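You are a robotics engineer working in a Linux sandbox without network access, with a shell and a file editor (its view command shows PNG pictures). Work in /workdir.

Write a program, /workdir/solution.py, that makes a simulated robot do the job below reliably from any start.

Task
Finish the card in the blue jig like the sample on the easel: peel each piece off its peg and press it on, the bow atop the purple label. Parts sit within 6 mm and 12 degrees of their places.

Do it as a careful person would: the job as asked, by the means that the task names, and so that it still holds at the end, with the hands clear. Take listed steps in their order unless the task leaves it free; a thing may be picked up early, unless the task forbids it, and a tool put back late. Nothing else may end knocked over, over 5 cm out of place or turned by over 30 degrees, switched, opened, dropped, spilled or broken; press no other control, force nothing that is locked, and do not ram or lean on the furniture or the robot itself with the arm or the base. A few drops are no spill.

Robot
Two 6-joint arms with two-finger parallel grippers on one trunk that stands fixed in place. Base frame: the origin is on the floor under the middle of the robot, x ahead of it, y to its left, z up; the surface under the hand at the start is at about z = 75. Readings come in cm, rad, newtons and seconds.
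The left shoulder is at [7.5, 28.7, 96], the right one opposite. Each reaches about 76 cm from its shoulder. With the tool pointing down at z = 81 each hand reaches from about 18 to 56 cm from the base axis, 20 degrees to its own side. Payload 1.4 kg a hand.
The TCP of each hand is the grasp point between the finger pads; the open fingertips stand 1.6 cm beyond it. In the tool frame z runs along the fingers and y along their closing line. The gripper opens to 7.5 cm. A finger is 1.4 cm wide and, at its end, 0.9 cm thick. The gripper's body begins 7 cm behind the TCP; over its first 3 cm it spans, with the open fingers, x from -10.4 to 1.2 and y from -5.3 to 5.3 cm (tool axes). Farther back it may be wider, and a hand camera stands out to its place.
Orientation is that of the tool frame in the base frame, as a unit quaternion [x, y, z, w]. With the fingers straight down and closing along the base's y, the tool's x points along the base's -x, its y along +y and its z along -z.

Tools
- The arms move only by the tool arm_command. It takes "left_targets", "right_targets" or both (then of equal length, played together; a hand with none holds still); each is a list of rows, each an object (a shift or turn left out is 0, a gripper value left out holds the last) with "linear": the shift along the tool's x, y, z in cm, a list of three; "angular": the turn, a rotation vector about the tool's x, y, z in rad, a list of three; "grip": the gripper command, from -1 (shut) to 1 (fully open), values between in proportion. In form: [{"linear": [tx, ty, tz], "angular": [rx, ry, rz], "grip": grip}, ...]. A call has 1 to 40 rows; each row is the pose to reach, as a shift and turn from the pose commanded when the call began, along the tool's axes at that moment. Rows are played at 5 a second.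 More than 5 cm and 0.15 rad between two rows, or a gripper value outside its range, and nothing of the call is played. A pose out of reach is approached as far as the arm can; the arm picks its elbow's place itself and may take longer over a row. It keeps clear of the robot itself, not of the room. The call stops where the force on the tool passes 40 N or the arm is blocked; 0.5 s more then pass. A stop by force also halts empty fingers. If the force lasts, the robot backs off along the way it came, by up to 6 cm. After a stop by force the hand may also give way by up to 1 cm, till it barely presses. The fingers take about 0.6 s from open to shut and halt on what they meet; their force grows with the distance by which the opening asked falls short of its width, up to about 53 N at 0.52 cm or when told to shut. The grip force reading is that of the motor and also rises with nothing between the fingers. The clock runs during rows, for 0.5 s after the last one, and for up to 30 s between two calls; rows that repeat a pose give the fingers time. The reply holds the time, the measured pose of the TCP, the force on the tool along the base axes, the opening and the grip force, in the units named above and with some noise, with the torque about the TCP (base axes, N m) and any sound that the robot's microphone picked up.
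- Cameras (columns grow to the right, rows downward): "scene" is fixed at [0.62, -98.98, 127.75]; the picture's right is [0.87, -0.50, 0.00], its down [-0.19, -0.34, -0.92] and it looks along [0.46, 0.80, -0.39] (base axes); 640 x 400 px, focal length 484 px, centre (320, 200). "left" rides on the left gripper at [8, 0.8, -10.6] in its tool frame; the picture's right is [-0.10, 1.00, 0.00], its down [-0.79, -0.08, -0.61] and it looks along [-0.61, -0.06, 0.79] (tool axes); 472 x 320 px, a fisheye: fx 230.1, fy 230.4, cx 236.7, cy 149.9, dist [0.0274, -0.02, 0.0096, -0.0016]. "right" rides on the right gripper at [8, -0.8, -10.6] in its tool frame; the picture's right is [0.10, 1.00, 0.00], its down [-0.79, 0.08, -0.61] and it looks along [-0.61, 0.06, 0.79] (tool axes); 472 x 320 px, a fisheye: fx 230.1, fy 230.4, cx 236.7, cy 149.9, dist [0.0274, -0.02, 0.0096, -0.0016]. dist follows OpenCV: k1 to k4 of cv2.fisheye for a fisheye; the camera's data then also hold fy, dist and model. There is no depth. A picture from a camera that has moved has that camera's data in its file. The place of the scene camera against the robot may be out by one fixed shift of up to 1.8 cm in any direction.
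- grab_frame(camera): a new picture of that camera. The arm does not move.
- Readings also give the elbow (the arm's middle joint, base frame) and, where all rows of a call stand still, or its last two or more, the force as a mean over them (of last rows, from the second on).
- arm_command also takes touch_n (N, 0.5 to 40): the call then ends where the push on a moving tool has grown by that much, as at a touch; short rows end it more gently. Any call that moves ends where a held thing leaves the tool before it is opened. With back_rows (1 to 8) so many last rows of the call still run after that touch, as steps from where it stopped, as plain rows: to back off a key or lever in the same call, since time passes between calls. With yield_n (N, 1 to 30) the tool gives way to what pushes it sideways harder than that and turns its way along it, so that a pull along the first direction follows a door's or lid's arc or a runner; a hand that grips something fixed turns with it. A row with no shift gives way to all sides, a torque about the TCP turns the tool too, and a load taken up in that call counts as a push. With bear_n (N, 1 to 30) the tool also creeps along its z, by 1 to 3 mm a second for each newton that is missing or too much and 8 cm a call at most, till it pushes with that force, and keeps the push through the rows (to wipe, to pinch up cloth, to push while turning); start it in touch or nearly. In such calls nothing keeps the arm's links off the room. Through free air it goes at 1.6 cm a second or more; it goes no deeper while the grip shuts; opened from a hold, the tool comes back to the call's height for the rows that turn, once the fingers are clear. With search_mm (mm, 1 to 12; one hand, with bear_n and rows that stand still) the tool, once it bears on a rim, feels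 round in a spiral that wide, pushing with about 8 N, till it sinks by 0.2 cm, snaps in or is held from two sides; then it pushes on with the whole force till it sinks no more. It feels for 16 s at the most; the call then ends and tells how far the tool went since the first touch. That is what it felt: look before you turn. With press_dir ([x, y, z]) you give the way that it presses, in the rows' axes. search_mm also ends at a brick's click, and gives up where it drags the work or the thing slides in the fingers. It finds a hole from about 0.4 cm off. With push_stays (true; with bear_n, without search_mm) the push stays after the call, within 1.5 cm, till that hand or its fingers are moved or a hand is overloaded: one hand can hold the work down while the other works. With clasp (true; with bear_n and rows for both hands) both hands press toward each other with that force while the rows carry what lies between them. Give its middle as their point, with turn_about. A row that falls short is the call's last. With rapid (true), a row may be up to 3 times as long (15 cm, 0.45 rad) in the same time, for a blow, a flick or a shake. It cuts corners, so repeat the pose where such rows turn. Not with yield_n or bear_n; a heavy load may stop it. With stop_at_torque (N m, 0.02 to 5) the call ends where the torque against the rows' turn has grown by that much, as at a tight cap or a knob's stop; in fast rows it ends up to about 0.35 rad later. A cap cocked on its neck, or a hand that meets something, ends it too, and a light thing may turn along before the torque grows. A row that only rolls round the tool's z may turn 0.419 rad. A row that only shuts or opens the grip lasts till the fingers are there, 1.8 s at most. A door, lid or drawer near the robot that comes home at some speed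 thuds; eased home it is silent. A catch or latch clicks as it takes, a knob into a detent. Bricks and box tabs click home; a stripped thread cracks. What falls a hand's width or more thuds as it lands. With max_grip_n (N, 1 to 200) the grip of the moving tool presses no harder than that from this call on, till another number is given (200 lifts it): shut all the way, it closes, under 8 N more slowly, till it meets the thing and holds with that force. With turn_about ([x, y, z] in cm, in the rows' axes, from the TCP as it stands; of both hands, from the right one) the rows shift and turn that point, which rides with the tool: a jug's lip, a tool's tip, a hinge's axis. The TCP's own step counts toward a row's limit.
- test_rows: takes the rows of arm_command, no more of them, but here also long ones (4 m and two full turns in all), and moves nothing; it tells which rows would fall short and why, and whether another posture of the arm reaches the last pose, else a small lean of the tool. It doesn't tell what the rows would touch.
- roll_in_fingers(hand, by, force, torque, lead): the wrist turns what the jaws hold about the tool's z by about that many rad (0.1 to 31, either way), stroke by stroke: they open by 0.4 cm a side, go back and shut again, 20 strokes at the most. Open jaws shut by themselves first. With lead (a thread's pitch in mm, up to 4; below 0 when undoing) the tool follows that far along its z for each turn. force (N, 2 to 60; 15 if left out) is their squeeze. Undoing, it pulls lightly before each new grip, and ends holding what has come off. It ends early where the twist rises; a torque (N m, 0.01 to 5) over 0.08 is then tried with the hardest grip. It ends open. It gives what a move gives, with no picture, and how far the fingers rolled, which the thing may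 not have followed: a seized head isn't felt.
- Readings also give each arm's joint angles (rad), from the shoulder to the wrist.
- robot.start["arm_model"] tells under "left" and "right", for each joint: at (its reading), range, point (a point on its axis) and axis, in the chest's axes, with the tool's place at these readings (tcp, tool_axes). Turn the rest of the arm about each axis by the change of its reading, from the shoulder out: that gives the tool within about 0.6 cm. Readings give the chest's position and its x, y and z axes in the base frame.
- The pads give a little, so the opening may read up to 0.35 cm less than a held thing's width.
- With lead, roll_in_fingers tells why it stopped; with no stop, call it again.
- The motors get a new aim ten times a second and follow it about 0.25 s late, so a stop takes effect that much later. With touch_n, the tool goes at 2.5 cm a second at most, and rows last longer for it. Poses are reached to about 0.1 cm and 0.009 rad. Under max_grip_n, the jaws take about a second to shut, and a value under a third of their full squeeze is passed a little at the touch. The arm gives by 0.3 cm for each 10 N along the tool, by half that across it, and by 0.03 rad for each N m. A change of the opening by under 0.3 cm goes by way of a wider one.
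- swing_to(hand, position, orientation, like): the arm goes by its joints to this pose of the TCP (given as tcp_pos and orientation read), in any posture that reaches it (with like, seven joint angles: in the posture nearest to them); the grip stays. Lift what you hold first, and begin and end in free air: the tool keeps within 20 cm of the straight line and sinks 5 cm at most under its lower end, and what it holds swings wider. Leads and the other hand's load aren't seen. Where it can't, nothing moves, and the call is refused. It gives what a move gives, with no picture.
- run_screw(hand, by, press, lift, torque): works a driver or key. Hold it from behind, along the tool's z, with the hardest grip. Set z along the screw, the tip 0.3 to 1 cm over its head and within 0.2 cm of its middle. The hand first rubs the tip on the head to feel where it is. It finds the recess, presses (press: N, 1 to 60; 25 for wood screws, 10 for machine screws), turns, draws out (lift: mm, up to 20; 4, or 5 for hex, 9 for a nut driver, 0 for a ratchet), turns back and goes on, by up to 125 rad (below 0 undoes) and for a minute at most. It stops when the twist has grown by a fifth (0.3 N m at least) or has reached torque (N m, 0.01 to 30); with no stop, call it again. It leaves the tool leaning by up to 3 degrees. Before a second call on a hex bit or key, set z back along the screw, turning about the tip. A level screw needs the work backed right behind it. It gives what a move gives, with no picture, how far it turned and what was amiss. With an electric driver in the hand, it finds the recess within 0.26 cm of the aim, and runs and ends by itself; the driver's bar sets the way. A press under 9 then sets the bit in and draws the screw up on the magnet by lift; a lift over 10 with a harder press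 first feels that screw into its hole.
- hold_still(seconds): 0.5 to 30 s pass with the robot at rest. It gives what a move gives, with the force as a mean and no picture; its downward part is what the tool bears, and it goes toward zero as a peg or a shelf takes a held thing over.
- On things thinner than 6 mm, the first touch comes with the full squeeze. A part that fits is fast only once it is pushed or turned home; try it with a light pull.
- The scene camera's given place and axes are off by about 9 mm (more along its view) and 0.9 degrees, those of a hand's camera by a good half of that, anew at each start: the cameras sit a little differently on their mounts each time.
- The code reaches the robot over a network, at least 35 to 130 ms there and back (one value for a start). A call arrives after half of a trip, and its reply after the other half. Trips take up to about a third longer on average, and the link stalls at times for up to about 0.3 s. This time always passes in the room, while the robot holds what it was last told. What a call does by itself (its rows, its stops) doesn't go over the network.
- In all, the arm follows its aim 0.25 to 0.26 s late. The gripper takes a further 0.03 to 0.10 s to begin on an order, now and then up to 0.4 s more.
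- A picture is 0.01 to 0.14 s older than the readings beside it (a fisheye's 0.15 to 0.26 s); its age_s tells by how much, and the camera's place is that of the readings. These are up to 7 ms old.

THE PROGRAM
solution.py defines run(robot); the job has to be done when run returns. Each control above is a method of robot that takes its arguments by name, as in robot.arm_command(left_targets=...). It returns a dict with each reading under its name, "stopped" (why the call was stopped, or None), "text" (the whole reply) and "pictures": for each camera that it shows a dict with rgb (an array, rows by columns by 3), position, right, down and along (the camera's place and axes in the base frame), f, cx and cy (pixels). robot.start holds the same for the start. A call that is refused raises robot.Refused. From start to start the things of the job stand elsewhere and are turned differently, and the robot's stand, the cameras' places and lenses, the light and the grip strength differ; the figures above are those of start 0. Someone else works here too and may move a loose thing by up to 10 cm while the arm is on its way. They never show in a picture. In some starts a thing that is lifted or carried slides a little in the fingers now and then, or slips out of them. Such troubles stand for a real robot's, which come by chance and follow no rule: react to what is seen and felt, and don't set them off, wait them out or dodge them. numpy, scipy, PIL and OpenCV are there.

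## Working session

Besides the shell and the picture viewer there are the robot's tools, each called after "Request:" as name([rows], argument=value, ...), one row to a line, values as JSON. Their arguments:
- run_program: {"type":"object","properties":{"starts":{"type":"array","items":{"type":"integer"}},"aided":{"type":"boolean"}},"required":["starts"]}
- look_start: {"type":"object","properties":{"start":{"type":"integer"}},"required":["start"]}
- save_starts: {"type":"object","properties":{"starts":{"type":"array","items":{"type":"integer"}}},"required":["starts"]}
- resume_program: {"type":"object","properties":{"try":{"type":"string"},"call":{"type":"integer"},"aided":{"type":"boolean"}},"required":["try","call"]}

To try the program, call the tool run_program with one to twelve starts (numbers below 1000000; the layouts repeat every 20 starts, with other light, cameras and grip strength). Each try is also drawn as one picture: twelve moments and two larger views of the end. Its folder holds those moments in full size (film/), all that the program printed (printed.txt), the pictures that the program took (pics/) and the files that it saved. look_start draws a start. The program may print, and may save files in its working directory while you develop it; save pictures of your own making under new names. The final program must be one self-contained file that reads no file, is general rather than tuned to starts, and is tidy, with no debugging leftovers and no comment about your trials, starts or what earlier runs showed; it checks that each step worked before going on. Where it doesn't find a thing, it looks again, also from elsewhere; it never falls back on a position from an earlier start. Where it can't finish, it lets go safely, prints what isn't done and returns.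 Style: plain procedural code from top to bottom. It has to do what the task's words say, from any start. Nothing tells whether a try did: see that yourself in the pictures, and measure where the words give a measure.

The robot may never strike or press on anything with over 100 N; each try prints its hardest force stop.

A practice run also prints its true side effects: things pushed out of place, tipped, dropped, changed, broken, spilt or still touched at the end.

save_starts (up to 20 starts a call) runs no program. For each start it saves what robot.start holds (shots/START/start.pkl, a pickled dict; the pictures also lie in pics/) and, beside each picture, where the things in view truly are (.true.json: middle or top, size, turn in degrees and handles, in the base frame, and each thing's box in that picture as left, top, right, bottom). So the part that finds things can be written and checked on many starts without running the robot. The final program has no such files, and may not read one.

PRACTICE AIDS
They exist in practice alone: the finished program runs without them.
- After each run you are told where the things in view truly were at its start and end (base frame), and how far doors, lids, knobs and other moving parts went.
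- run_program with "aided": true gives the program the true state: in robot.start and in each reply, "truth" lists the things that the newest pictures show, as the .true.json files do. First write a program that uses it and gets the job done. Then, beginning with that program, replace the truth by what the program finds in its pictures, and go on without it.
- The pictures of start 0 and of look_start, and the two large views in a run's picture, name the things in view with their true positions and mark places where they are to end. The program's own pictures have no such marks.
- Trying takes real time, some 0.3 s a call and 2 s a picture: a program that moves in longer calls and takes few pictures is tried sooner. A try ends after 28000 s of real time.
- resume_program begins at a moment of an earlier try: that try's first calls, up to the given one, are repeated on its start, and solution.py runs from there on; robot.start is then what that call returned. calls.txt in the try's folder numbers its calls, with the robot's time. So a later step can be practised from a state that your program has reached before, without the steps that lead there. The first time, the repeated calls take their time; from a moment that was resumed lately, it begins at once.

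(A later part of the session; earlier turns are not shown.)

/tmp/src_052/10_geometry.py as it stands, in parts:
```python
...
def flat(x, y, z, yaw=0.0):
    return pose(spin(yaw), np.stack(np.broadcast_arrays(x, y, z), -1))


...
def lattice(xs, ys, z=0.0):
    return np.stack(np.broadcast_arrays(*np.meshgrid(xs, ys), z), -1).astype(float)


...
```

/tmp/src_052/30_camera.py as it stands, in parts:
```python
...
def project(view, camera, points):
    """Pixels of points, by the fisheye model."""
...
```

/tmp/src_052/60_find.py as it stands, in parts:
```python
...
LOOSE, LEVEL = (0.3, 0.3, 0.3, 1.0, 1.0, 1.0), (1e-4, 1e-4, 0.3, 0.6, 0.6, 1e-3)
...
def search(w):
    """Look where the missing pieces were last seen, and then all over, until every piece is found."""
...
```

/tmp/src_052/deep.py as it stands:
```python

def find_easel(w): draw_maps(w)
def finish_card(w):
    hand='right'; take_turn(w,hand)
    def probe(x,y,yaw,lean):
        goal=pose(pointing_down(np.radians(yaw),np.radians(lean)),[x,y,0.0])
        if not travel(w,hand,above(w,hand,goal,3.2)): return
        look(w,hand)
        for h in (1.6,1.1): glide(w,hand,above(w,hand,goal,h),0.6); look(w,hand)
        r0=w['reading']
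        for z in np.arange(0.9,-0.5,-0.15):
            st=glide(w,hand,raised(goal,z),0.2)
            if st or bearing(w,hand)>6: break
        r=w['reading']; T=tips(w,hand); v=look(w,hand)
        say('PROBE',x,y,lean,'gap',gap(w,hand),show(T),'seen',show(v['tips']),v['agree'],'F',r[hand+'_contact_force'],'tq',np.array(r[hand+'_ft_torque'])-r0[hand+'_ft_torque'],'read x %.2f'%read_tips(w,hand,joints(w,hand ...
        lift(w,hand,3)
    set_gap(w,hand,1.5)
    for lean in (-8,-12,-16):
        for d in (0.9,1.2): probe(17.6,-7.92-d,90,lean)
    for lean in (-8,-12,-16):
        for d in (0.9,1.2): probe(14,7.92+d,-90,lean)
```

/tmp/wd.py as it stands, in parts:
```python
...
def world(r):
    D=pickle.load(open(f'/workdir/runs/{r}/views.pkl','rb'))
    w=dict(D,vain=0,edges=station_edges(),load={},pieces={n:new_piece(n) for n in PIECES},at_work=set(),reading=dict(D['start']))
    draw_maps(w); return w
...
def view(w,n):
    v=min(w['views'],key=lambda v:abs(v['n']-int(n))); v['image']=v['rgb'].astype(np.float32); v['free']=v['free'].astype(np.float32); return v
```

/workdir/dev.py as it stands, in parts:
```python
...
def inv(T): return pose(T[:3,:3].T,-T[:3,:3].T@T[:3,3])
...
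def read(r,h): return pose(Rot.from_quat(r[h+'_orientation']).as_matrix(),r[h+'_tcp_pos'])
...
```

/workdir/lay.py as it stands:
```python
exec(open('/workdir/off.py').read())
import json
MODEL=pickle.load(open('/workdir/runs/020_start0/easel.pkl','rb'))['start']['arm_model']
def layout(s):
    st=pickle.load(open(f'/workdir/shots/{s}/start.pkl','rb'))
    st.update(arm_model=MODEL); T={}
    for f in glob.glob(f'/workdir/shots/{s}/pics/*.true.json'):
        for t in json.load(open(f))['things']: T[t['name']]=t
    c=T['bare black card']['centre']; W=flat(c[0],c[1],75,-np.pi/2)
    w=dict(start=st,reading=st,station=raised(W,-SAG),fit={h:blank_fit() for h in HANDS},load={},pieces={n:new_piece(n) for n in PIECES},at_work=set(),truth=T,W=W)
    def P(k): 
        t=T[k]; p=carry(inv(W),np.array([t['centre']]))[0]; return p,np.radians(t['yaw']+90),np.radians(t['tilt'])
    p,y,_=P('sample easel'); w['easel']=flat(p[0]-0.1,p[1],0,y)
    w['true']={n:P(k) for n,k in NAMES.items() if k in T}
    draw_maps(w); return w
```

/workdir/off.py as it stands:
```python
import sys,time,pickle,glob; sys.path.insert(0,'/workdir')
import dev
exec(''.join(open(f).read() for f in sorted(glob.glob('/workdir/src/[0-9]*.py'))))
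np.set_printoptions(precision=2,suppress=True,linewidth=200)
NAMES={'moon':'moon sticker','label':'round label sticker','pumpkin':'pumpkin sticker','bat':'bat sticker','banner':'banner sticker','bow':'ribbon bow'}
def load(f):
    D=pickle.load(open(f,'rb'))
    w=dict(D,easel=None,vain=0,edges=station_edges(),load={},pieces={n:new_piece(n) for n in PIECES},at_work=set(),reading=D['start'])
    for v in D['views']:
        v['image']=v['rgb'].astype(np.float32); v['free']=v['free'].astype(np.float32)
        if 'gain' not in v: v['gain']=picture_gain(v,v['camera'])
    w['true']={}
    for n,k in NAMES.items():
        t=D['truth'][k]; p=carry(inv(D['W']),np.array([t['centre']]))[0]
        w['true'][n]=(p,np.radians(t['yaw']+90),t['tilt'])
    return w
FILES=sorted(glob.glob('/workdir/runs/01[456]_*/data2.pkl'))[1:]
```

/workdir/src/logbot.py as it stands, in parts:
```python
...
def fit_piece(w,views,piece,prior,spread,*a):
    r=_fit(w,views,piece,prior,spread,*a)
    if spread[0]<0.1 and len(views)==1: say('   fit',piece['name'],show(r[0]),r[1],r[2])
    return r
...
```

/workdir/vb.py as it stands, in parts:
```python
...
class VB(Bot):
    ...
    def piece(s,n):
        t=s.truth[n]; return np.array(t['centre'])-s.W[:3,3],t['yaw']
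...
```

```bash
cd /workdir; cat src/80_act.py; cat src/logbot.py; cat src/deep.py
```

```text
# ---------------------------------------------------------------- taking, laying and pressing

def lift(w, hand, height, step=0.6):
    return glide(w, hand, above(w, hand, tips(w, hand), height), step)


def back_off(w, hand):
    """Rise clear of the work and open the hand."""
    w["load"].pop(hand, None)
    lift(w, hand, 3.2)
    set_gap(w, hand, FULL_GAP)


def touch_down(w, hand, goal, beyond=0.0):
    """Sink to a pose, or that far beyond it, until the tool bears on something. Gives how far above the pose it rests."""
    for attempt in range(6):
        stopped = glide(w, hand, raised(goal, -0.1 - min(beyond, 0.15 * attempt)), 0.2)
        height, push = tips(w, hand)[2, 3] - goal[2, 3], bearing(w, hand)
        if stopped or height < 0.02 - beyond or push > (3.5 if height < 0.15 else 8):
            break
    return height


def ease_off(w, hand):
    """Take the arm's weight off whatever the tool bears on."""
    for _ in range(3):
        if bearing(w, hand) > 2.5:
            lift(w, hand, 0.03 * bearing(w, hand))


def hover_over(w, hand, piece, grasp):
    """Come down over a piece in stages, aiming anew at each. Gives the grasp's pose, or None if the piece is not there."""
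    goal = grasp["pose"]
    if not travel(w, hand, above(w, hand, goal, 3.2)):
        return None
    set_gap(w, hand, grasp["opening"])
    for height in (1.5, 0.8):
        view = look(w, hand)
        T, shown, match = fit_piece(w, [view], piece, piece["pose"], LEVEL)
        if match[0] > 0.75 and shown[0] > 0.5 and np.linalg.norm(T[:3, 3] - piece["pose"][:3, 3]) < 0.6:
            goal, piece["pose"] = T @ inv(piece["pose"]) @ goal, T
        elif in_sight(w, view["camera"][:3, 3], piece["pose"][:3, 3], 1.0):
            return None
        glide(w, hand, above(w, hand, goal, height), 0.6)
    return goal if settle(w, hand, above(w, hand, goal, 0.7)) else None


def load_points(piece, held):
    return carry(held, piece["outline"] * [[[1]], [[0.5]]] - piece["face"] * UP).reshape(-1, 3)


def in_hand(w, hand, piece, held):
    """The held piece in the tool's axes, as the hand's camera sees it; None if it is gone.

    A bow that is held across its knot or a loop lies square to the pads."""
    view = look(w, hand)
    if not holds(w, hand):
        return None
    squared = piece["name"] == "bow" and gap(w, hand) < KNOT
    if squared:
        pivot = inv(held)[:3, 3] * [1, 1, 0]
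        held = held @ flat(*pivot, np.arctan(-held[1, 0] / held[1, 1])) @ flat(*-pivot)
    spread = (0.03, 0.03, 0.003 if squared else 0.3, 0.6, 0.6, 0.03)
    T, shown, match = fit_piece(w, [view], piece, view["tips"] @ held, spread, (0.5, 0.25, 0.12))
    if piece["name"] == "label":
        T = upright([view], piece, T)
    if match[0] > 0.7:
        held = inv(view["tips"]) @ T
    w["load"][hand] = load_points(piece, held)
    return held


def card_rim_seen(w, view):
    """How many points of the card's rim the view shows where they belong."""
    rim = w["edges"][(w["edges"][:, 6:9] == COLOURS["card"]).all(1)]
    return locate_camera(dict(w, edges=rim), view, view["camera"], (1e-3, 0.02), (4, 3))[1]


def on_card(piece):
    card = {"pose": np.eye(4), "outline": np.c_[box(*PLATES[0][2]), np.zeros(4)]}
    return overlap(piece, piece["pose"], 0.0, card) is not None


def peel(w, hand, piece):
    """Twist a gripped piece off the card. False, with the card back in the jig, if the card keeps coming along."""
    seated, start = card_rim_seen(w, look(w, hand)), tips(w, hand)
    for twist in (0.12, 0.25):
        for angle in (twist, -twist, 0.0):
            glide(w, hand, piece["pose"] @ flat(0, 0, 0, angle) @ inv(piece["pose"]) @ start)
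        lift(w, hand, 1.0, 0.4)
        if card_rim_seen(w, look(w, hand)) >= 0.65 * seated:
            return True
        settle(w, hand, raised(start, 0.35))
        touch_down(w, hand, start)
        ease_off(w, hand)
    return False


def pick(w, piece, grasp):
    """Grip a piece and lift it. Gives its pose in the tool's axes, or None."""
    hand = grasp["hand"]
    take_turn(w, hand)
    goal = hover_over(w, hand, piece, grasp)
    if goal is not None and touch_down(w, hand, goal, 0.5 * grasp["grounded"]) < 0.3:
        ease_off(w, hand)
        gripped = not set_gap(w, hand, 0, GRIP_N) and 0.5 * grasp["width"] < gap(w, hand) < grasp["width"] + 0.5
        start = tips(w, hand)
        if gripped and (not on_card(piece) or peel(w, hand, piece)):
            held = inv(start) @ piece["pose"]
            w["load"][hand] = load_points(piece, held)
            glide(w, hand, above(w, hand, start, 2.2), 0.4)
            held = in_hand(w, hand, piece, held)
            if held is not None:
                return held
        elif gap(w, hand) > 0.6:
            set_gap(w, hand, gap(w, hand) + 0.8)
    piece["failed"].append((hand, grasp["pose"]))
    piece["setbacks"] += 1
    back_off(w, hand)
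    return None


def bring(w, hand, piece, held, way):
    """Carry the piece to a place, aiming anew on the way down. Gives its pose in the tool's axes, or None."""
    place = raised(way["place"], way["fall"])
    if not travel(w, hand, above(w, hand, place @ inv(held), 2.0)):
        return None
    for height in (1.0, 0.55):
        held = in_hand(w, hand, piece, held)
        if held is None:
            return None
        glide(w, hand, above(w, hand, place @ inv(held), height), 0.5)
    if not settle(w, hand, above(w, hand, place @ inv(held), 0.5)):
        return None
    touch_down(w, hand, raised(place @ inv(held), 0.12))
    ease_off(w, hand)
    return held


def put_down(w, hand, piece, held, way):
    """Set the piece down at a place and let go. False if it could not be brought there."""
    held = bring(w, hand, piece, held, way)
    if held is None:
        return False
    set_gap(w, hand, gap(w, hand) + 0.8)
    piece["pose"] = raised(tips(w, hand) @ held, -way["fall"])
    piece["waits"] += [way["place"]] * (not way["final"])
    return True


def sweep(w, hand, piece, held, way):
    """Make the piece's stroke along the slab, edging away from the slab where there is room, and rise again."""
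    held = bring(w, hand, piece, held, way)
    for share in (0.35, 0.7, 1.0, 0.8) if held is not None else ():
        poses = flat(share * piece["stroke"], share * np.linspace(0.7, 0, 8), way["fall"]) @ way["place"] @ inv(held)
        blocked = rise(w["fixed"], poses, [gap(w, hand)])
        if blocked.min() > 0.3 or glide(w, hand, above(w, hand, poses[blocked.argmin()], 0.0), 0.15):
            break
    lift(w, hand, 3.2)


def move_piece(w, piece, ready):
    """Take a piece to its goal if it is ready for it and in reach, or else to a waiting place.

    A bow that lies aslant shifts as it is gripped, so it is first laid flat."""
    ready = ready and (piece["name"] != "bow" or piece["pose"][2, 2] > 0.99)
    grasp = choose_grasp(w, piece, ready)
    if grasp is None or (grasp["cost"] > AWKWARD and not piece["hemmed"]):
        piece["hemmed"] = True
        piece["setbacks"] += 2
        return
    held, hand = pick(w, piece, grasp), grasp["hand"]
    if held is None:
        return
    origin = piece["pose"]
    piece.update(pose=None, hemmed=False, failed=[])
    redraw(w)
    heights = widened(obstacles(w), 0.15)
    option = (hand, held[None], np.array([gap(w, hand) + 0.1]), np.zeros(1))
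    ways = [best_delivery(w, piece, [option], heights, ready), {"place": origin, "fall": 0.0, "final": False}]
    if piece["stroke"] and ways[0] and ways[0]["final"]:
        sweep(w, hand, piece, held, ways.pop(0))
    if not any(way and holds(w, hand) and put_down(w, hand, piece, held, way) for way in ways) and holds(w, hand):
        touch_down(w, hand, raised(tips(w, hand), 0.3 - headroom(w, tips(w, hand), hand)))
        set_gap(w, hand, gap(w, hand) + 0.8)
    if piece["pose"] is None:
        T = tips(w, hand) @ held
        piece["pose"] = flat(T[0, 3], T[1, 3], height_at(heights, T[:3, 3]) + piece["face"], heading(T))
    back_off(w, hand)
    redraw(w)


def turn_over(w, piece):
    """Draw the hanging end of a piece across a peg, so that it swings over between the pads, and lay it down beyond."""
    grasp = choose_turning(w, piece)
    if grasp is None:
        move_piece(w, piece, False)
    elif pick(w, piece, grasp) is not None:
        hand, stroke = grasp["hand"], grasp["stroke"]
        lose(piece)
        redraw(w)
        if travel(w, hand, raised(stroke[0], 1.5)):
            look(w, hand)
            if settle(w, hand, stroke[0]):
                follow(w, hand, stroke[1:], 0.25)
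        set_gap(w, hand, gap(w, hand) + 0.8)
        piece.update(last=tuple(tips(w, hand)[:2, 3].round()), failed=[])
        back_off(w, hand)


def misplacement(piece):
    """How far a piece is from its goal: cm and degrees."""
    miss = difference(piece["pose"], piece["goal"])
    return np.linalg.norm(miss[3:]), np.degrees(np.linalg.norm(miss[:2 if piece["name"] == "moon" else 3]))


def press(w, piece):
    """Press a piece on with the shut fingertips. True if they bore on it."""
    yaw, lean = combinations(np.radians(np.arange(0, 360, 15)), LEANS[1:-1])
    R, top = pointing_down(yaw, lean), piece["pose"][:3, 3] + (piece["thick"] - piece["face"]) * UP
    poses = pose(R, top - 0.6 * np.clip(lean / 0.2, -1, 1)[:, None] * R[:, :, 0])
    costs = {hand: 6 * np.abs(lean) + 20 * rise(widened(w["fixed"], 0.15), poses, [0.1]) + effort(w, hand, poses)
             + retrial(piece, hand, poses) + 2 * (hand not in w["at_work"]) for hand in HANDS}
    hand = min(HANDS, key=lambda hand: costs[hand].min())
    goal, bore = poses[costs[hand].argmin()], False
    if costs[hand].min() > 20:
        return False
    take_turn(w, hand)
    if travel(w, hand, above(w, hand, goal, 2.5)):
        look(w, hand)
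        set_gap(w, hand, 0.1, 10)
        glide(w, hand, above(w, hand, goal, 1.0), 0.6)
        if settle(w, hand, above(w, hand, goal, 0.6)) and touch_down(w, hand, goal, 0.5) < 0.35:
            stopped = command(w, hand, [{}] * 20, bear_n=PRESS_N, press_dir=(tips(w, hand)[:3, :3].T @ -UP).tolist())
            bore = not stopped and bearing(w, hand) > 8 and is_at(w, hand, goal, 0.8, 0.2)
        back_off(w, hand)
    piece["failed"] += [(hand, goal)] * (not bore)
    return bore


def overlap(piece, at, margin, other):
    """The corners of the area that the other piece shares with the piece, laid at a pose and widened by a margin."""
    rim = carry(at, piece["outline"])[:, None, :2] + oval(0, 0, margin, margin)
    outline = carry(other["pose"], other["outline"])[:, :2]
    area, corners = cv2.intersectConvexConvex(cv2.convexHull(np.float32(rim).reshape(-1, 2)), np.float32(outline))
    return corners[:, 0] if area > 0.1 else None


def lies_on(upper, lower):
    shared = overlap(lower, lower["pose"], 0.0, upper)
    if shared is None:
        return False
    tops = [T[2, 3] - (shared.mean(0) - T[:2, 3]) @ T[:2, 2] / T[2, 2] for T in (upper["pose"], lower["pose"])]
    return tops[0] > tops[1] + 0.15


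def under_slab(w, piece):
    return (w["station"] @ piece["pose"])[0, 3] < SLAB_FRONT + 3


def stranded(w, piece):
    """Whether a piece lies so far under the slab that the fingers cannot get at it."""
    return under_slab(w, piece) and (len(piece["failed"]) > 4 or choose_grasp(w, piece, False) is None)


def next_piece(w):
    """The piece to work on, and whether its goal is ready for it. The rake waits while it may be needed."""
    pieces = w["pieces"]
    loose = [p for p in pieces.values() if not p["pressed"] and p["pose"] is not None and p["tries"] < TRIES]
    due = [p for p in loose if all(pieces[name]["pressed"] for name in p["base"])]
    if not due:
        return None, False
    piece = min(due, key=lambda p: p["setbacks"] // 2)
    for step in range(len(loose)):
        others = [p for p in loose if p is not piece]
        on_goal = [p for p in others if overlap(piece, piece["goal"], 1.2, p) is not None and misplacement(piece)[0] > 0.5]
        beside = [p for p in others if overlap(piece, piece["pose"], 3.0, p) is not None and not p["hemmed"]]
        first = on_goal + [p for p in others if piece["name"] == RAKE and under_slab(w, p) and (p["hemmed"] or stranded(w, p))]
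        blocking = [p for p in others if lies_on(p, piece)] + first * (step == 0) + beside * piece["hemmed"]
        if not blocking:
            break
        piece = blocking[0]
    return piece, any(p is piece for p in due) and not first


def rake_out(w, piece, rake):
    """Draw a piece out from under the slab with the long side of another, which meets its far end first."""
    rim, goal = carry(piece["pose"], piece["outline"]), rake["goal"]
    side = 1 if rim[rim[:, 0].argmin(), 1] < rim[rim[:, 0].argmax(), 1] else -1
    y = piece["pose"][1, 3] + SLAB_FRONT + 1.9 - (w["station"] @ piece["pose"])[0, 3]
    start = flat(side * ((side * rim[:, 0]).min() - 1.6), y, 0.95, -np.pi / 2) @ pose(turn([0, RAKE_DIP, 0]), [0, 0, 0])
    piece.update(hemmed=True, failed=[])
    if measure(w, rake):
        rake.update(goal=start, stroke=side * RAKE_STROKE)
        move_piece(w, rake, True)
        rake.update(goal=goal, stroke=0.0)


def lay_pieces(w):
    """Bring the pieces to their places and press them on, as long as there is one to work on."""
    vain_searches, rake = 0, w["pieces"][RAKE]
    while True:
        if any(piece["pose"] is None for piece in w["pieces"].values()) and vain_searches < 2:
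            vain_searches += not search(w)
        piece, ready = next_piece(w)
        if piece is None:
            return
        piece["tries"] += 1
        if measure(w, piece):
            distance, angle = misplacement(piece)
            if ready and distance < 0.44 and angle < 9.5:
                piece["pressed"] = press(w, piece)
            elif piece is not rake and rake["pose"] is not None and not rake["pressed"] and stranded(w, piece):
                rake_out(w, piece, rake)
            else:
                move_piece(w, piece, ready)


def check_card(w):
    """Look the pressed pieces over again; those out of place are to be done anew. True if all are in place."""
    views = []
    for _ in range(2):
        views += filter(None, [look_at(w, np.array([0, 0.5, 1.2]), 21, views)])
    for piece in w["pieces"].values():
        if piece["pressed"] and views:
            T, shown, match = fit_piece(w, views, piece, piece["pose"], LEVEL)
            piece["pose"] = upright(views, piece, T)
            distance, angle = misplacement(piece)
            piece["pressed"] = distance < 0.53 and angle < 11 and all(w["pieces"][name]["pressed"] for name in piece["base"])
            if match.max() < 0.6:
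                lose(piece)
    return all(piece["pressed"] for piece in w["pieces"].values())


def finish_card(w):
    """Lay the pieces, and go once more over those that the fingers have since worked beside."""
    for _ in range(4):
        lay_pieces(w)
        if check_card(w):
            for name in ("bat", "banner", "pumpkin"):
                press(w, w["pieces"][name])
            if check_card(w):
                return


def run(robot):
    w = new_world(robot)
    if find_station(w):
        draw_maps(w)
        find_easel(w)
        finish_card(w)
        for hand in sorted(w["at_work"]):
            park(w, hand)
    left = [name for name, piece in w["pieces"].items() if not piece["pressed"]]
    print("Not done: " + ", ".join(left) if left else "All six pieces are pressed on in their places.")

import pickle, sys, time, functools, traceback
NAMES={'moon':'moon sticker','label':'round label sticker','pumpkin':'pumpkin sticker','bat':'bat sticker','banner':'banner sticker','bow':'ribbon bow','easel':'sample easel'}
np.set_printoptions(precision=2,suppress=True,linewidth=220)
def say(*a):
    with open('log.txt','a') as f: print(*a,file=f)
def show(T):
    if T is None: return 'None'
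    return '(%.2f %.2f %.2f y%.0f t%.0f)'%(*T[:3,3],np.degrees(heading(T)),np.degrees(np.arccos(min(1,abs(T[2,2])))))
class LogBot:
    def __init__(s,robot):
        s.r=robot; s.truth={}; s.n=0; s.upd(robot.start); s.w=None
    def upd(s,r):
        for t in r.get('truth') or []:
            old=s.truth.get(t['name']); s.truth[t['name']]=t
            if old and 'button' not in t['name'] and t['name'] not in [v for k,v in NAMES.items() if k!='easel'] and np.linalg.norm(np.array(old['centre'])-t['centre'])>0.25: say('MOVED',t['name'],old['centre'],t['centre'],'#%d'%s.n)
    def true(s,n):
        t=s.truth.get(NAMES[n]); c=s.truth.get('bare black card')
        if not t or not c: return ''
        p=np.array(t['centre'])-c['centre']
        return 'true(%.1f %.1f %.1f y%.0f t%.0f)'%(-p[1],p[0],t['centre'][2]-75,(t['yaw']+270)%360-180,t['tilt'])
    def __getattr__(s,k): return getattr(s.r,k)
    def grab_frame(s,**k):
        r=s.r.grab_frame(**k); s.n+=1; s.upd(r); return r
    def hold_still(s,**k):
        r=s.r.hold_still(**k); s.n+=1; return r
    def arm_command(s,**k):
        r=s.r.arm_command(**k); s.n+=1; s.upd(r); h='left' if 'left_targets' in k else 'right'; rows=k[h+'_targets']
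        extra=[l for l in r['text'].split('\n') if l and not l.startswith(('left_','right_','t:','chest','left joints','right joints','truth','head pan','stops so'))]
        q=np.array(r[h+'_joint angles']); T=true_tips(s.w,h,q)[0] if s.w else np.eye(4)
        say('    #%d'%s.n,h[0],'n%d'%len(rows),np.array(rows[-1].get('linear',[])),*['%s=%s'%(a[:5],b) for a,b in k.items() if 'targets' not in a and 'dir' not in a],'->',show(T),'F',np.round(r.get(h+'_mean force',r[h+'_contact_force'])).astype(int),'gap',r[h+'_finger_gap'],r[h+'_gripper_force'],(r['stopped'] or '')[:40],str(extra)[:200] if extra else '')
        return r
def wrap(name,before=None,after=None):
    f=globals()[name]
    def g(*a,**k):
        if before: before(*a,**k)
        r=f(*a,**k)
        if after: after(r,*a,**k)
        return r
    globals()[name]=g
VIEWS=[]
def _view(v,w,*a):
    v['n']=w['robot'].n
    say('   look #%d'%v['n'],v['hand'][0],'agree %d/%d'%(v['agree'],v['enough']),show(v['tips']),'rest',w['fit'][v['hand']]['rest']*[57,57,57,1,1,1])
    VIEWS.append({k:(x.astype(np.uint8) if k=='free' else x) for k,x in v.items() if k not in('image','maps')})
_new=new_world
def new_world(robot):
    global WORLD
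    bot=LogBot(robot); WORLD=w=_new(bot); bot.w=w; return w
wrap('look',None,_view)
wrap('find_station',None,lambda r,w:say('STATION',show(w['station']),r and [v['agree'] for v in r]))
wrap('find_easel',None,lambda r,w:say('EASEL',show(w['easel']),w['robot'].true('easel')))
wrap('search',lambda w:say('SEARCH',[n for n,p in w['pieces'].items() if p['pose'] is None]),lambda r,w:[say('  found',n,show(p['pose']),w['robot'].true(n)) for n,p in w['pieces'].items() if not p['pressed']])
wrap('measure',None,lambda r,w,p:say('MEASURE',p['name'],'try',p['tries'],r,show(p['pose']),w['robot'].true(p['name']),'miss %.2f %.0f'%misplacement(p) if r else '','#%d'%w['robot'].n))
wrap('choose_grasp',None,lambda g,w,p,ready:say('GRASP',p['name'],'ready',ready,g and '%s cost %.1f final %d fall %.2f w %.1f/%.1f lean %d %s'%(g['hand'],g['cost'],g['final'],g['fall'],g['width'],g['opening'],np.degrees(np.arcsin(-g['pose'][2,0])),show(g['pose']))))
wrap('hover_over',None,lambda r,w,h,p,g:say('  hover',show(r),show(p['pose']),w['robot'].true(p['name'])))
wrap('card_rim_seen',None,lambda r,*a:say('  rim',r))
wrap('peel',None,lambda r,*a:say('PEEL',r))
wrap('touch_down',None,lambda r,*a:say('  touch %.2f'%r))
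wrap('in_hand',None,lambda r,w,h,p,held:say('  held',show(held),'->',show(r),'gap',gap(w,h),'at',show(None if r is None else tips(w,h)@r),w['robot'].true(p['name'])))
wrap('pick',None,lambda r,w,p,g:say('PICK',p['name'],'ok' if r is not None else 'FAILED','#%d'%w['robot'].n))
wrap('put_down',lambda w,h,p,held,way:say('  put to',show(way['place']),'fall %.2f'%way['fall']),lambda r,w,h,p,*a:say('PUT',p['name'],'ok' if r else 'FAILED',show(p['pose']),'#%d'%w['robot'].n))
wrap('sweep',lambda w,h,p,held,way:say('  sweep from',show(way['place']),way['fall']),lambda r,w,h,*a:say('PEEL swept#%d'%w['robot'].n))
wrap('choose_turning',None,lambda g,w,p:say('GRASP',p['name'],'ready turn',g and '%s cost %.1f final 0 fall 0 w %.1f/%.1f lean %d %s'%(g['hand'],g['cost'],g['width'],g['opening'],np.degrees(np.arcsin(-g['pose'][2,0])),show(g['pose'])),g and [show(T) for T in g['stroke']],g and np.degrees(np.arcsin(-g['stroke'][0,2,0]))))
wrap('turn_over',None,lambda r,w,p:say('PEEL turned',p['name'],w['robot'].true(p['name']),'#%d'%w['robot'].n))
wrap('press',None,lambda r,w,p:say('PRESS',p['name'],r,'#%d'%w['robot'].n))
wrap('travel',None,lambda r,w,h,g:r or say('  TRAVEL FAILED',h,show(g)))
wrap('check_card',None,lambda r,w:[say('CHECK',n,p['pressed'],show(p['pose']),w['robot'].true(n)) for n,p in w['pieces'].items()])
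_fit=fit_piece
def fit_piece(w,views,piece,prior,spread,*a):
    r=_fit(w,views,piece,prior,spread,*a)
    if spread[0]<0.1 and len(views)==1: say('   fit',piece['name'],show(r[0]),r[1],r[2])
    return r
_run=run
def run(robot):
    t0=time.time()
    try: _run(robot)
    except BaseException: say('CRASH',traceback.format_exc()); raise
    finally:
        w=WORLD; say('END calls',w['robot'].n,'t',w['reading']['t'],'real %.0f'%(time.time()-t0))
        pickle.dump(dict(views=VIEWS,**{k:w[k] for k in ('station','mount','fit','easel')},start={k:v for k,v in robot.start.items() if k!='pictures'}),open('views.pkl','wb'))

def finish_card(w):
    global MAKESHIFT
    search(w)
    for name,MAKESHIFT in (("bow",False),("bow",True),("bow",False),("bow",True),("moon",False),("bat",False)):
        p=w['pieces'][name]
        if p['pose'] is None: continue
        T=p['pose']
        if not measure(w,p): p['pose']=T
        turn_over(w,p)
        if p['pose'] is None:
            views=[]
            for _ in range(2): views+=filter(None,[look_at(w,np.array([*p['last'],1.0]),17.5,views)])
            say('PEEL result',name,w['robot'].true(name),'#%d'%w['robot'].n)
            t=w['robot'].truth[NAMES[name]]; c=w['robot'].truth['bare black card']; d=np.array(t['centre'])-c['centre']
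            p['pose']=flat(-d[1],d[0],t['centre'][2]-75+(0.2 if name!='bow' else -0.1),np.radians(t['yaw']+90+180*(t['tilt']>90))); redraw(w)
```

```bash
cd /workdir; cat /tmp/v.py; cat /tmp/wd.py; cat /tmp/s.sh; grep -E "PEEL result|MEASURE" runs/056_start6/log.txt | head -30; python /tmp/v.py 056_start6:66,72,114,120
```

```text
import pickle,sys,cv2,numpy as np
out=[]
for a in sys.argv[1:]:
    r,ns=a.split(':'); D=pickle.load(open(f'/workdir/runs/{r}/views.pkl','rb'))
    for n in ns.split(','):
        v=min(D['views'],key=lambda v:abs(v['n']-int(n))); im=v['rgb'][...,::-1].copy(); cv2.putText(im,str(v['n']),(5,20),0,0.6,(0,0,255),2); out.append(im)
while len(out)%3: out.append(0*out[0])
cv2.imwrite('/tmp/v.png',np.vstack([np.hstack(out[i:i+3]) for i in range(0,len(out),3)]))
exec(open('/workdir/lay.py').read())
def world(r):
    D=pickle.load(open(f'/workdir/runs/{r}/views.pkl','rb'))
    w=dict(D,vain=0,edges=station_edges(),load={},pieces={n:new_piece(n) for n in PIECES},at_work=set(),reading=dict(D['start']))
    draw_maps(w); return w
def show(T): return '(%.2f %.2f %.2f y%.0f t%.0f)'%(*T[:3,3],np.degrees(heading(T)),np.degrees(np.arccos(min(1,abs(T[2,2])))))
def view(w,n):
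    v=min(w['views'],key=lambda v:abs(v['n']-int(n))); v['image']=v['rgb'].astype(np.float32); v['free']=v['free'].astype(np.float32); return v
#!/bin/bash
# short summary of runs
for d in "$@"; do echo "== $d"; grep -E '^(GRASP|PICK|PUT|PRESS|PEEL|SEARCH|CRASH|END|MEASURE.*False)' $d/log.txt | awk '
/^GRASP/{ if($5=="None") printf "[%s nograsp] ",$2; else printf "[%s %s c%s f%s l%s] ",$2,substr($5,1,1),$7,$9,$15; next}
/^PICK/{ if($3!="ok") printf "PICKFAIL%s ",$4; next}
/^PUT/{ if($3!="ok") printf "PUTFAIL%s ",$NF; next}
/^PRESS/{ printf "%s ",($3=="True"?"P":"PRESSFAIL" $4); next}
/^MEASURE/{ printf "lost(%s)%s ",$2,$NF; next}
{ printf "%s ",$0 }'; echo; done
MEASURE bow try 0 True (21.89 -0.63 0.88 y25 t0) true(21.9 -0.7 1.0 y24 t0) miss 21.81 25 #32
PEEL result bow true(27.1 4.6 1.0 y104 t180) #66
MEASURE bow try 0 True (27.08 4.63 0.88 y-76 t0) true(27.1 4.6 1.0 y104 t180) miss 26.55 76 #72
MEASURE bow try 0 True (27.08 4.63 0.88 y-76 t0) true(27.1 4.6 1.0 y104 t180) miss 26.55 76 #84
PEEL result bow true(19.3 4.6 1.0 y-170 t180) #114
MEASURE bow try 0 True (19.27 4.55 0.88 y10 t0) true(19.3 4.6 1.0 y-170 t180) miss 18.75 10 #120
MEASURE moon try 0 True (12.29 13.63 0.40 y-0 t0) true(12.4 13.6 0.2 y172 t0) miss 16.03 0 #141
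PEEL result moon true(17.7 -3.4 0.8 y71 t180) #172
MEASURE bat try 0 True (7.72 -9.94 0.87 y-62 t11) true(7.7 -9.9 0.7 y-62 t12) miss 9.86 62 #178
PEEL result bat true(25.9 1.8 0.8 y29 t180) #207
```

View /tmp/v.png

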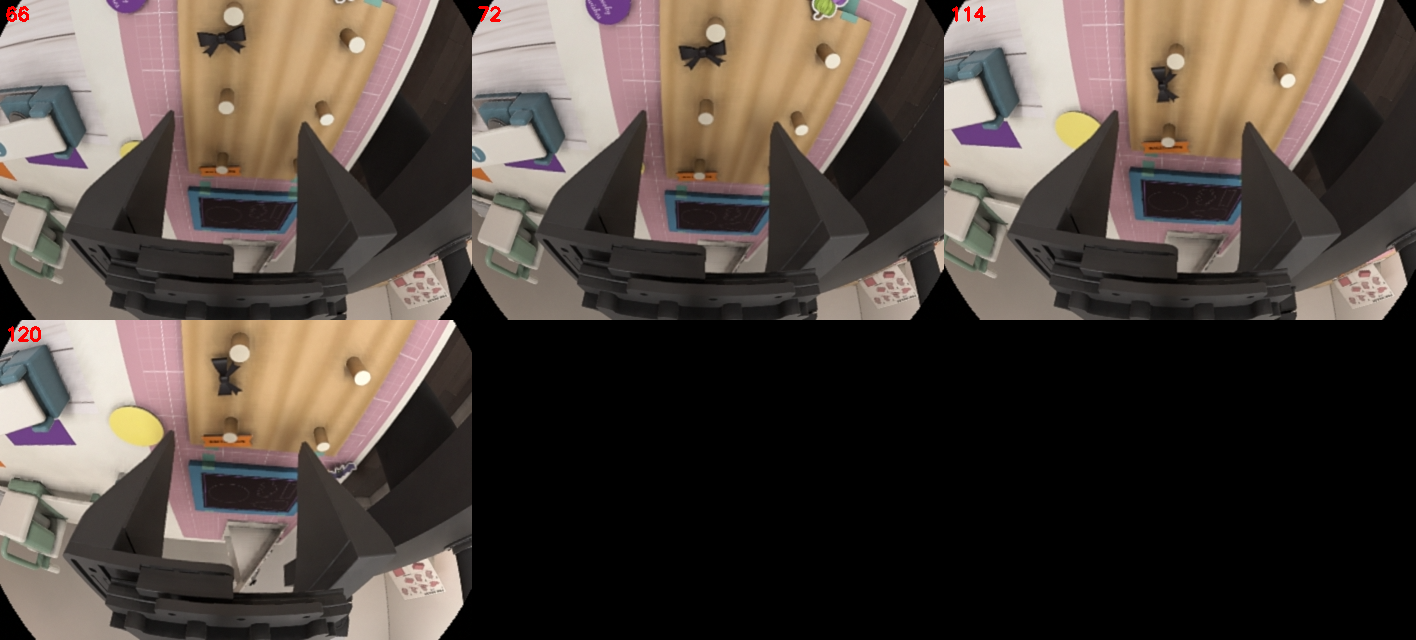

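```bash
cd /workdir; grep -E "look #" runs/056_start6/log.txt | awk '{printf "%s ", $2}'; cat > /tmp/p.py <<'EOF'
exec(open('/tmp/wd.py').read())
w=world('056_start6')
rows=[]
for T,ns in [(flat(21.89,-0.63,0.88,np.radians(25)),(29,32,35,38)),(flat(27.08,4.63,0.88,np.radians(-76)),(63,66,69,72)),(flat(19.27,4.55,0.88,np.radians(10)),(111,114,117,120))]:
    row=[]
    for n in ns:
        v=view(w,n)
        P=lattice(np.linspace(-2.5,2.5,300),np.linspace(2,-2,240))
        px=project(v,v['camera'],P@T[:3,:3].T+T[:3,3])
        im=cv2.remap(v['image'],px.astype(np.float32),None,cv2.INTER_CUBIC)
        im=np.clip((im/255).clip(0)**0.7*300,0,255).astype(np.uint8)[...,::-1].copy()
        cv2.putText(im,str(v['n']),(5,20),0,0.6,(0,0,255),2)
        row.append(im)
    rows.append(np.hstack(row))
cv2.imwrite('/tmp/v.png',np.vstack(rows))
EOF
python /tmp/p.py
```

```text
#16 #19 #22 #26 #29 #32 #36 #39 #49 #52 #63 #66 #69 #72 #76 #81 #84 #89 #92 #99 #103 #111 #114 #117 #120 #124 #127 #133 #138 #141 #145 #148 #158 #161 #169 #172 #175 #178 #182 #185 #193 #196 #204 #207 
```

View /tmp/v.png

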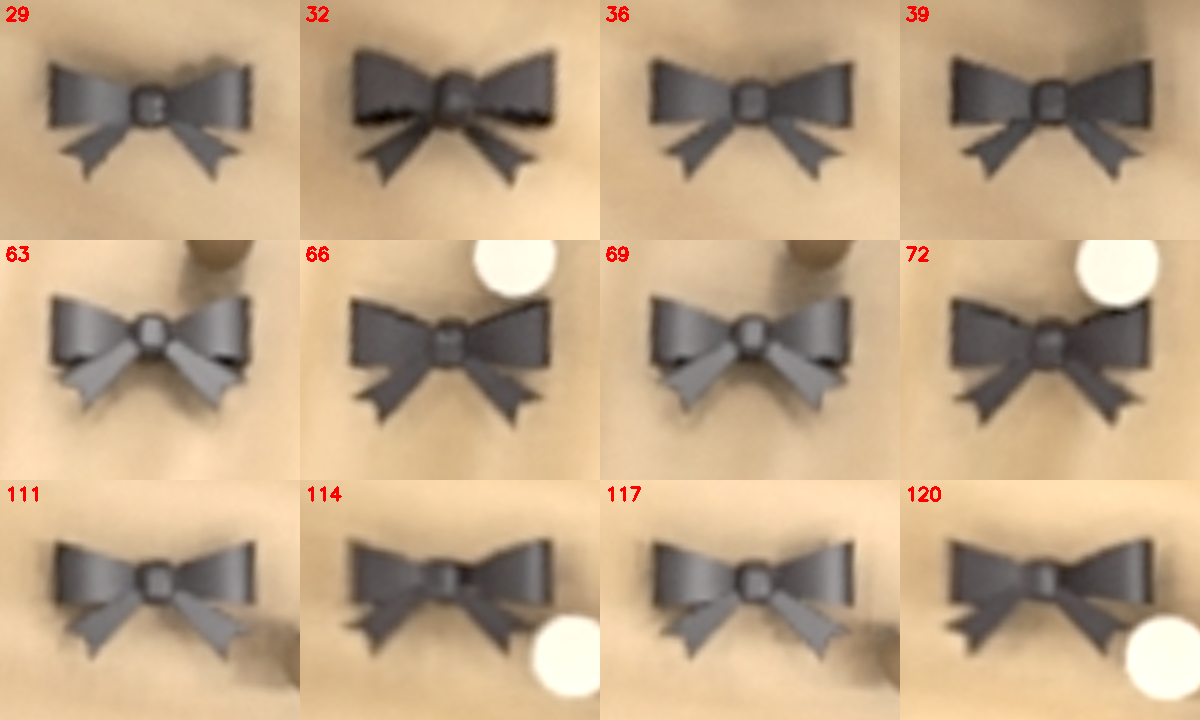

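```bash
cd /workdir; cat lay.py; ls runs | sed 's/_start.*//' | sort | uniq -c | awk '{printf "%s:%s ",$2,$1}'; echo; grep -l "MEASURE bow" runs/*/log.txt | wc -l; grep -E "MEASURE bow.*True.* t1[0-9][0-9]\)" runs/*/log.txt | cut -c1-150; nproc; free -g | head -2
```

```text
exec(open('/workdir/off.py').read())
import json
MODEL=pickle.load(open('/workdir/runs/020_start0/easel.pkl','rb'))['start']['arm_model']
def layout(s):
    st=pickle.load(open(f'/workdir/shots/{s}/start.pkl','rb'))
    st.update(arm_model=MODEL); T={}
    for f in glob.glob(f'/workdir/shots/{s}/pics/*.true.json'):
        for t in json.load(open(f))['things']: T[t['name']]=t
    c=T['bare black card']['centre']; W=flat(c[0],c[1],75,-np.pi/2)
    w=dict(start=st,reading=st,station=raised(W,-SAG),fit={h:blank_fit() for h in HANDS},load={},pieces={n:new_piece(n) for n in PIECES},at_work=set(),truth=T,W=W)
    def P(k): 
        t=T[k]; p=carry(inv(W),np.array([t['centre']]))[0]; return p,np.radians(t['yaw']+90),np.radians(t['tilt'])
    p,y,_=P('sample easel'); w['easel']=flat(p[0]-0.1,p[1],0,y)
    w['true']={n:P(k) for n,k in NAMES.items() if k in T}
    draw_maps(w); return w
003:1 004:2 005:1 006:1 007:1 008:1 009:1 010:1 011:1 012:1 013:1 014:2 015:8 016:2 017:1 018:1 019:1 020:5 021:1 022:1 023:1 024:1 025:1 026:1 027:1 028:2 029:4 030:2 031:1 032:2 033:2 034:4 035:6 036:1 037:6 038:6 039:6 040:4 041:6 042:1 043:1 044:4 045:3 046:3 047:3 048:6 049:4 050:4 051:2 052:2 053:6 054:3 055:2 056:2 
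66
runs/034_start1/log.txt:MEASURE bow try 8 True (22.79 0.67 0.88 y28 t0) true(22.9 0.7 1.0 y-153 t180) miss 22.47 28 #538
runs/034_start1/log.txt:MEASURE bow try 9 True (0.47 3.71 1.88 y-7 t0) true(0.6 3.7 2.0 y174 t180) miss 0.15 7 #572
runs/041_start36/log.txt:MEASURE bow try 3 True (-0.59 7.17 1.47 y-131 t14) true(-0.5 7.1 1.3 y52 t158) miss 3.56 130 #465
runs/041_start36/log.txt:MEASURE bow try 4 True (17.27 -4.85 0.88 y-119 t0) true(17.3 -4.9 1.0 y61 t180) miss 18.85 119 #509
runs/041_start36/log.txt:MEASURE bow try 5 True (0.57 3.62 1.88 y-2 t0) true(0.6 3.8 1.9 y179 t150) miss 0.21 2 #541
runs/041_start36/log.txt:MEASURE bow try 6 True (0.63 3.65 1.62 y1 t14) true(0.7 3.7 1.6 y-179 t180) miss 0.32 14 #570
runs/041_start36/log.txt:MEASURE bow try 7 True (16.86 -4.98 0.88 y62 t0) true(16.9 -5.0 1.0 y-118 t180) miss 18.56 62 #678
runs/041_start36/log.txt:MEASURE bow try 8 True (0.37 3.87 1.88 y-3 t0) true(0.4 3.8 2.0 y178 t180) miss 0.19 3 #709
runs/056_start6/log.txt:MEASURE bow try 0 True (27.08 4.63 0.88 y-76 t0) true(27.1 4.6 1.0 y104 t180) miss 26.55 76 #72
runs/056_start6/log.txt:MEASURE bow try 0 True (27.08 4.63 0.88 y-76 t0) true(27.1 4.6 1.0 y104 t180) miss 26.55 76 #84
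runs/056_start6/log.txt:MEASURE bow try 0 True (19.27 4.55 0.88 y10 t0) true(19.3 4.6 1.0 y-170 t180) miss 18.75 10 #120
2
               total        used        free      shared  buff/cache   available
Mem:               3           0           3           0           0           3
```

```bash
cd /workdir; cat off.py | head -20; cat > /tmp/tails.py <<'EOF'
exec(open('/tmp/wd.py').read())
import re,sys
from scipy.spatial.transform import Rotation as Ro
def tails_height(w, views, piece):
    """How high the bow's tails lie above its loops."""
    tops=[]
    for part in (piece["grid"][..., 1] > 0.2, piece["grid"][..., 1] < -0.3):
        depth = np.where(part, piece["depth"]["dark"], -9)
        tops.append(fit_piece(w, views, dict(piece, depth={"dark": depth}), piece["pose"], (1e-4,1e-4,0.05,0.5,0.5,1.0), (0.2,0.12))[0])
    return (inv(tops[0]) @ tops[1])[2,3], (inv(piece['pose'])@tops[0])[2,3]
out=[]
for f in sorted(glob.glob('runs/0[3-5]*/log.txt')):
    r=f.split('/')[1]
    if int(r[:3])<34: continue
    L=[l for l in open(f) if l.startswith('MEASURE bow') and ' True ' in l]
    if not L: continue
    try: w=world(r)
    except Exception as e: print(r,e); continue
    for l in L:
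        m=re.search(r'True \((\S+) (\S+) (\S+) y(\S+) t(\S+)\) true\((\S+) (\S+) (\S+) y(\S+) t(\S+)\).*#(\d+)',l)
        if not m: continue
        x,y,z,yaw,t,X,Y,Z,YAW,TT,n=map(float,m.groups())
        vs=[view(w,v['n']) for v in w['views'] if v['n']<=n][-2:]
        p=w['pieces']['bow']; p['pose']=flat(x,y,z,np.radians(yaw))
        if t>3: p['pose']=fit_piece(w,vs,p,p['pose'],LOOSE)[0]
        a,b=tails_height(w,vs,p)
        out.append((a,b,t,TT,r,int(n)))
        for v in vs: v.pop('maps',None); v.pop('image',None)
out.sort()
print(len(out)); print(np.percentile([o[0] for o in out if o[3]<90],[0,5,25,50,75,95,100]))
for o in out[-24:]: print('%.2f %.2f t%d T%d %s %d'%o)
EOF
time python /tmp/tails.py
```

```text
import sys,time,pickle,glob; sys.path.insert(0,'/workdir')
import dev
exec(''.join(open(f).read() for f in sorted(glob.glob('/workdir/src/[0-9]*.py'))))
np.set_printoptions(precision=2,suppress=True,linewidth=200)
NAMES={'moon':'moon sticker','label':'round label sticker','pumpkin':'pumpkin sticker','bat':'bat sticker','banner':'banner sticker','bow':'ribbon bow'}
def load(f):
    D=pickle.load(open(f,'rb'))
    w=dict(D,easel=None,vain=0,edges=station_edges(),load={},pieces={n:new_piece(n) for n in PIECES},at_work=set(),reading=D['start'])
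    for v in D['views']:
        v['image']=v['rgb'].astype(np.float32); v['free']=v['free'].astype(np.float32)
        if 'gain' not in v: v['gain']=picture_gain(v,v['camera'])
    w['true']={}
    for n,k in NAMES.items():
        t=D['truth'][k]; p=carry(inv(D['W']),np.array([t['centre']]))[0]
        w['true'][n]=(p,np.radians(t['yaw']+90),t['tilt'])
    return w
FILES=sorted(glob.glob('/workdir/runs/01[456]_*/data2.pkl'))[1:]
034_start1 [Errno 2] No such file or directory: '/workdir/runs/034_start1/views.pkl'
034_start4 [Errno 2] No such file or directory: '/workdir/runs/034_start4/views.pkl'
034_start5 [Errno 2] No such file or directory: '/workdir/runs/034_start5/views.pkl'
034_start6 [Errno 2] No such file or directory: '/workdir/runs/034_start6/views.pkl'
035_start10 [Errno 2] No such file or directory: '/workdir/runs/035_start10/views.pkl'
035_start11 [Errno 2] No such file or directory: '/workdir/runs/035_start11/views.pkl'
035_start13 [Errno 2] No such file or directory: '/workdir/runs/035_start13/views.pkl'
035_start14 [Errno 2] No such file or directory: '/workdir/runs/035_start14/views.pkl'
035_start7 [Errno 2] No such file or directory: '/workdir/runs/035_start7/views.pkl'
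035_start8 [Errno 2] No such file or directory: '/workdir/runs/035_start8/views.pkl'
037_start11 [Errno 2] No such file or directory: '/workdir/runs/037_start11/views.pkl'
037_start15 [Errno 2] No such file or directory: '/workdir/runs/037_start15/views.pkl'
037_start16 [Errno 2] No such file or directory: '/workdir/runs/037_start16/views.pkl'
037_start18 [Errno 2] No such file or directory: '/workdir/runs/037_start18/views.pkl'
037_start2 [Errno 2] No such file or directory: '/workdir/runs/037_start2/views.pkl'
037_start9 [Errno 2] No such file or directory: '/workdir/runs/037_start9/views.pkl'
038_start1 [Errno 2] No such file or directory: '/workdir/runs/038_start1/views.pkl'
038_start13 [Errno 2] No such file or directory: '/workdir/runs/038_start13/views.pkl'
038_start17 [Errno 2] No such file or directory: '/workdir/runs/038_start17/views.pkl'
038_start19 [Errno 2] No such file or directory: '/workdir/runs/038_start19/views.pkl'
038_start31 [Errno 2] No such file or directory: '/workdir/runs/038_start31/views.pkl'
038_start5 [Errno 2] No such file or directory: '/workdir/runs/038_start5/views.pkl'
039_start17 [Errno 2] No such file or directory: '/workdir/runs/039_start17/views.pkl'
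039_start19 [Errno 2] No such file or directory: '/workdir/runs/039_start19/views.pkl'
039_start27 [Errno 2] No such file or directory: '/workdir/runs/039_start27/views.pkl'
039_start31 [Errno 2] No such file or directory: '/workdir/runs/039_start31/views.pkl'
039_start37 [Errno 2] No such file or directory: '/workdir/runs/039_start37/views.pkl'
039_start39 [Errno 2] No such file or directory: '/workdir/runs/039_start39/views.pkl'
041_start25 [Errno 2] No such file or directory: '/workdir/runs/041_start25/views.pkl'
041_start30 [Errno 2] No such file or directory: '/workdir/runs/041_start30/views.pkl'
041_start35 [Errno 2] No such file or directory: '/workdir/runs/041_start35/views.pkl'
041_start36 [Errno 2] No such file or directory: '/workdir/runs/041_start36/views.pkl'
041_start38 [Errno 2] No such file or directory: '/workdir/runs/041_start38/views.pkl'
041_start39 [Errno 2] No such file or directory: '/workdir/runs/041_start39/views.pkl'
048_start45 [Errno 2] No such file or directory: '/workdir/runs/048_start45/views.pkl'
048_start50 [Errno 2] No such file or directory: '/workdir/runs/048_start50/views.pkl'
048_start56 [Errno 2] No such file or directory: '/workdir/runs/048_start56/views.pkl'
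048_start58 [Errno 2] No such file or directory: '/workdir/runs/048_start58/views.pkl'
048_start59 [Errno 2] No such file or directory: '/workdir/runs/048_start59/views.pkl'
048_start97 [Errno 2] No such file or directory: '/workdir/runs/048_start97/views.pkl'
050_start117 [Errno 2] No such file or directory: '/workdir/runs/050_start117/views.pkl'
050_start17 [Errno 2] No such file or directory: '/workdir/runs/050_start17/views.pkl'
50
[-0.54 -0.51 -0.35 -0.22 -0.11 -0.05  0.17]
-0.19 0.05 t0 T0 049_start37 109
-0.19 0.08 t0 T3 049_start17 123
-0.18 0.02 t0 T0 054_start107 353
-0.16 0.16 t0 T3 049_start17 189
-0.16 0.03 t0 T0 056_start2 72
-0.13 0.10 t0 T0 049_start17 210
-0.13 0.01 t0 T0 056_start2 96
-0.13 0.06 t0 T0 049_start77 25
-0.11 0.01 t0 T0 049_start37 25
-0.11 -0.01 t0 T0 049_start37 85
-0.10 -0.02 t27 T21 052_start99 566
-0.10 -0.06 t0 T0 049_start77 81
-0.09 0.02 t0 T0 036_start17 81
-0.09 0.03 t28 T31 052_start99 500
-0.08 -0.03 t0 T0 049_start77 87
-0.08 0.06 t0 T0 036_start17 61
-0.08 -0.02 t0 T0 052_start79 439
-0.05 -0.06 t14 T0 056_start2 132
-0.05 -0.01 t31 T31 052_start79 405
-0.05 -0.37 t0 T0 055_start4 34
0.17 -0.41 t0 T0 052_start79 471
0.23 -0.02 t0 T180 056_start6 84
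0.25 0.01 t0 T180 056_start6 120
0.26 -0.00 t0 T180 056_start6 72
real	1m2.441s
user	0m56.332s
sys	0m2.414s
```

```bash
cd /workdir; df -h . | tail -1; du -sh runs; ls runs/041_start36 | head; grep -E "MEASURE bow" runs/052_start79/log.txt runs/055_start4/log.txt | cut -c1-150; python /tmp/v.py 052_start79:468,471,439 055_start4:31,34
```

```text
/dev/vda        252G  3.2G   79G   4% /
1.7G	runs
calls.txt
film.png
log.txt
printed.txt
solution.py
runs/052_start79/log.txt:MEASURE bow try 1 True (7.26 8.63 0.89 y27 t31) true(7.3 8.7 1.0 y28 t31) miss 8.30 40 #405
runs/052_start79/log.txt:MEASURE bow try 2 True (18.08 1.55 0.88 y34 t0) true(18.1 1.6 1.0 y34 t0) miss 17.69 34 #439
runs/052_start79/log.txt:MEASURE bow try 3 True (0.58 3.91 1.88 y-0 t0) true(0.6 3.9 2.0 y0 t0) miss 0.08 0 #471
runs/055_start4/log.txt:MEASURE bow try 0 True (26.40 -5.85 0.88 y150 t0) true(26.4 -5.8 1.0 y152 t0) miss 27.61 150 #34
```

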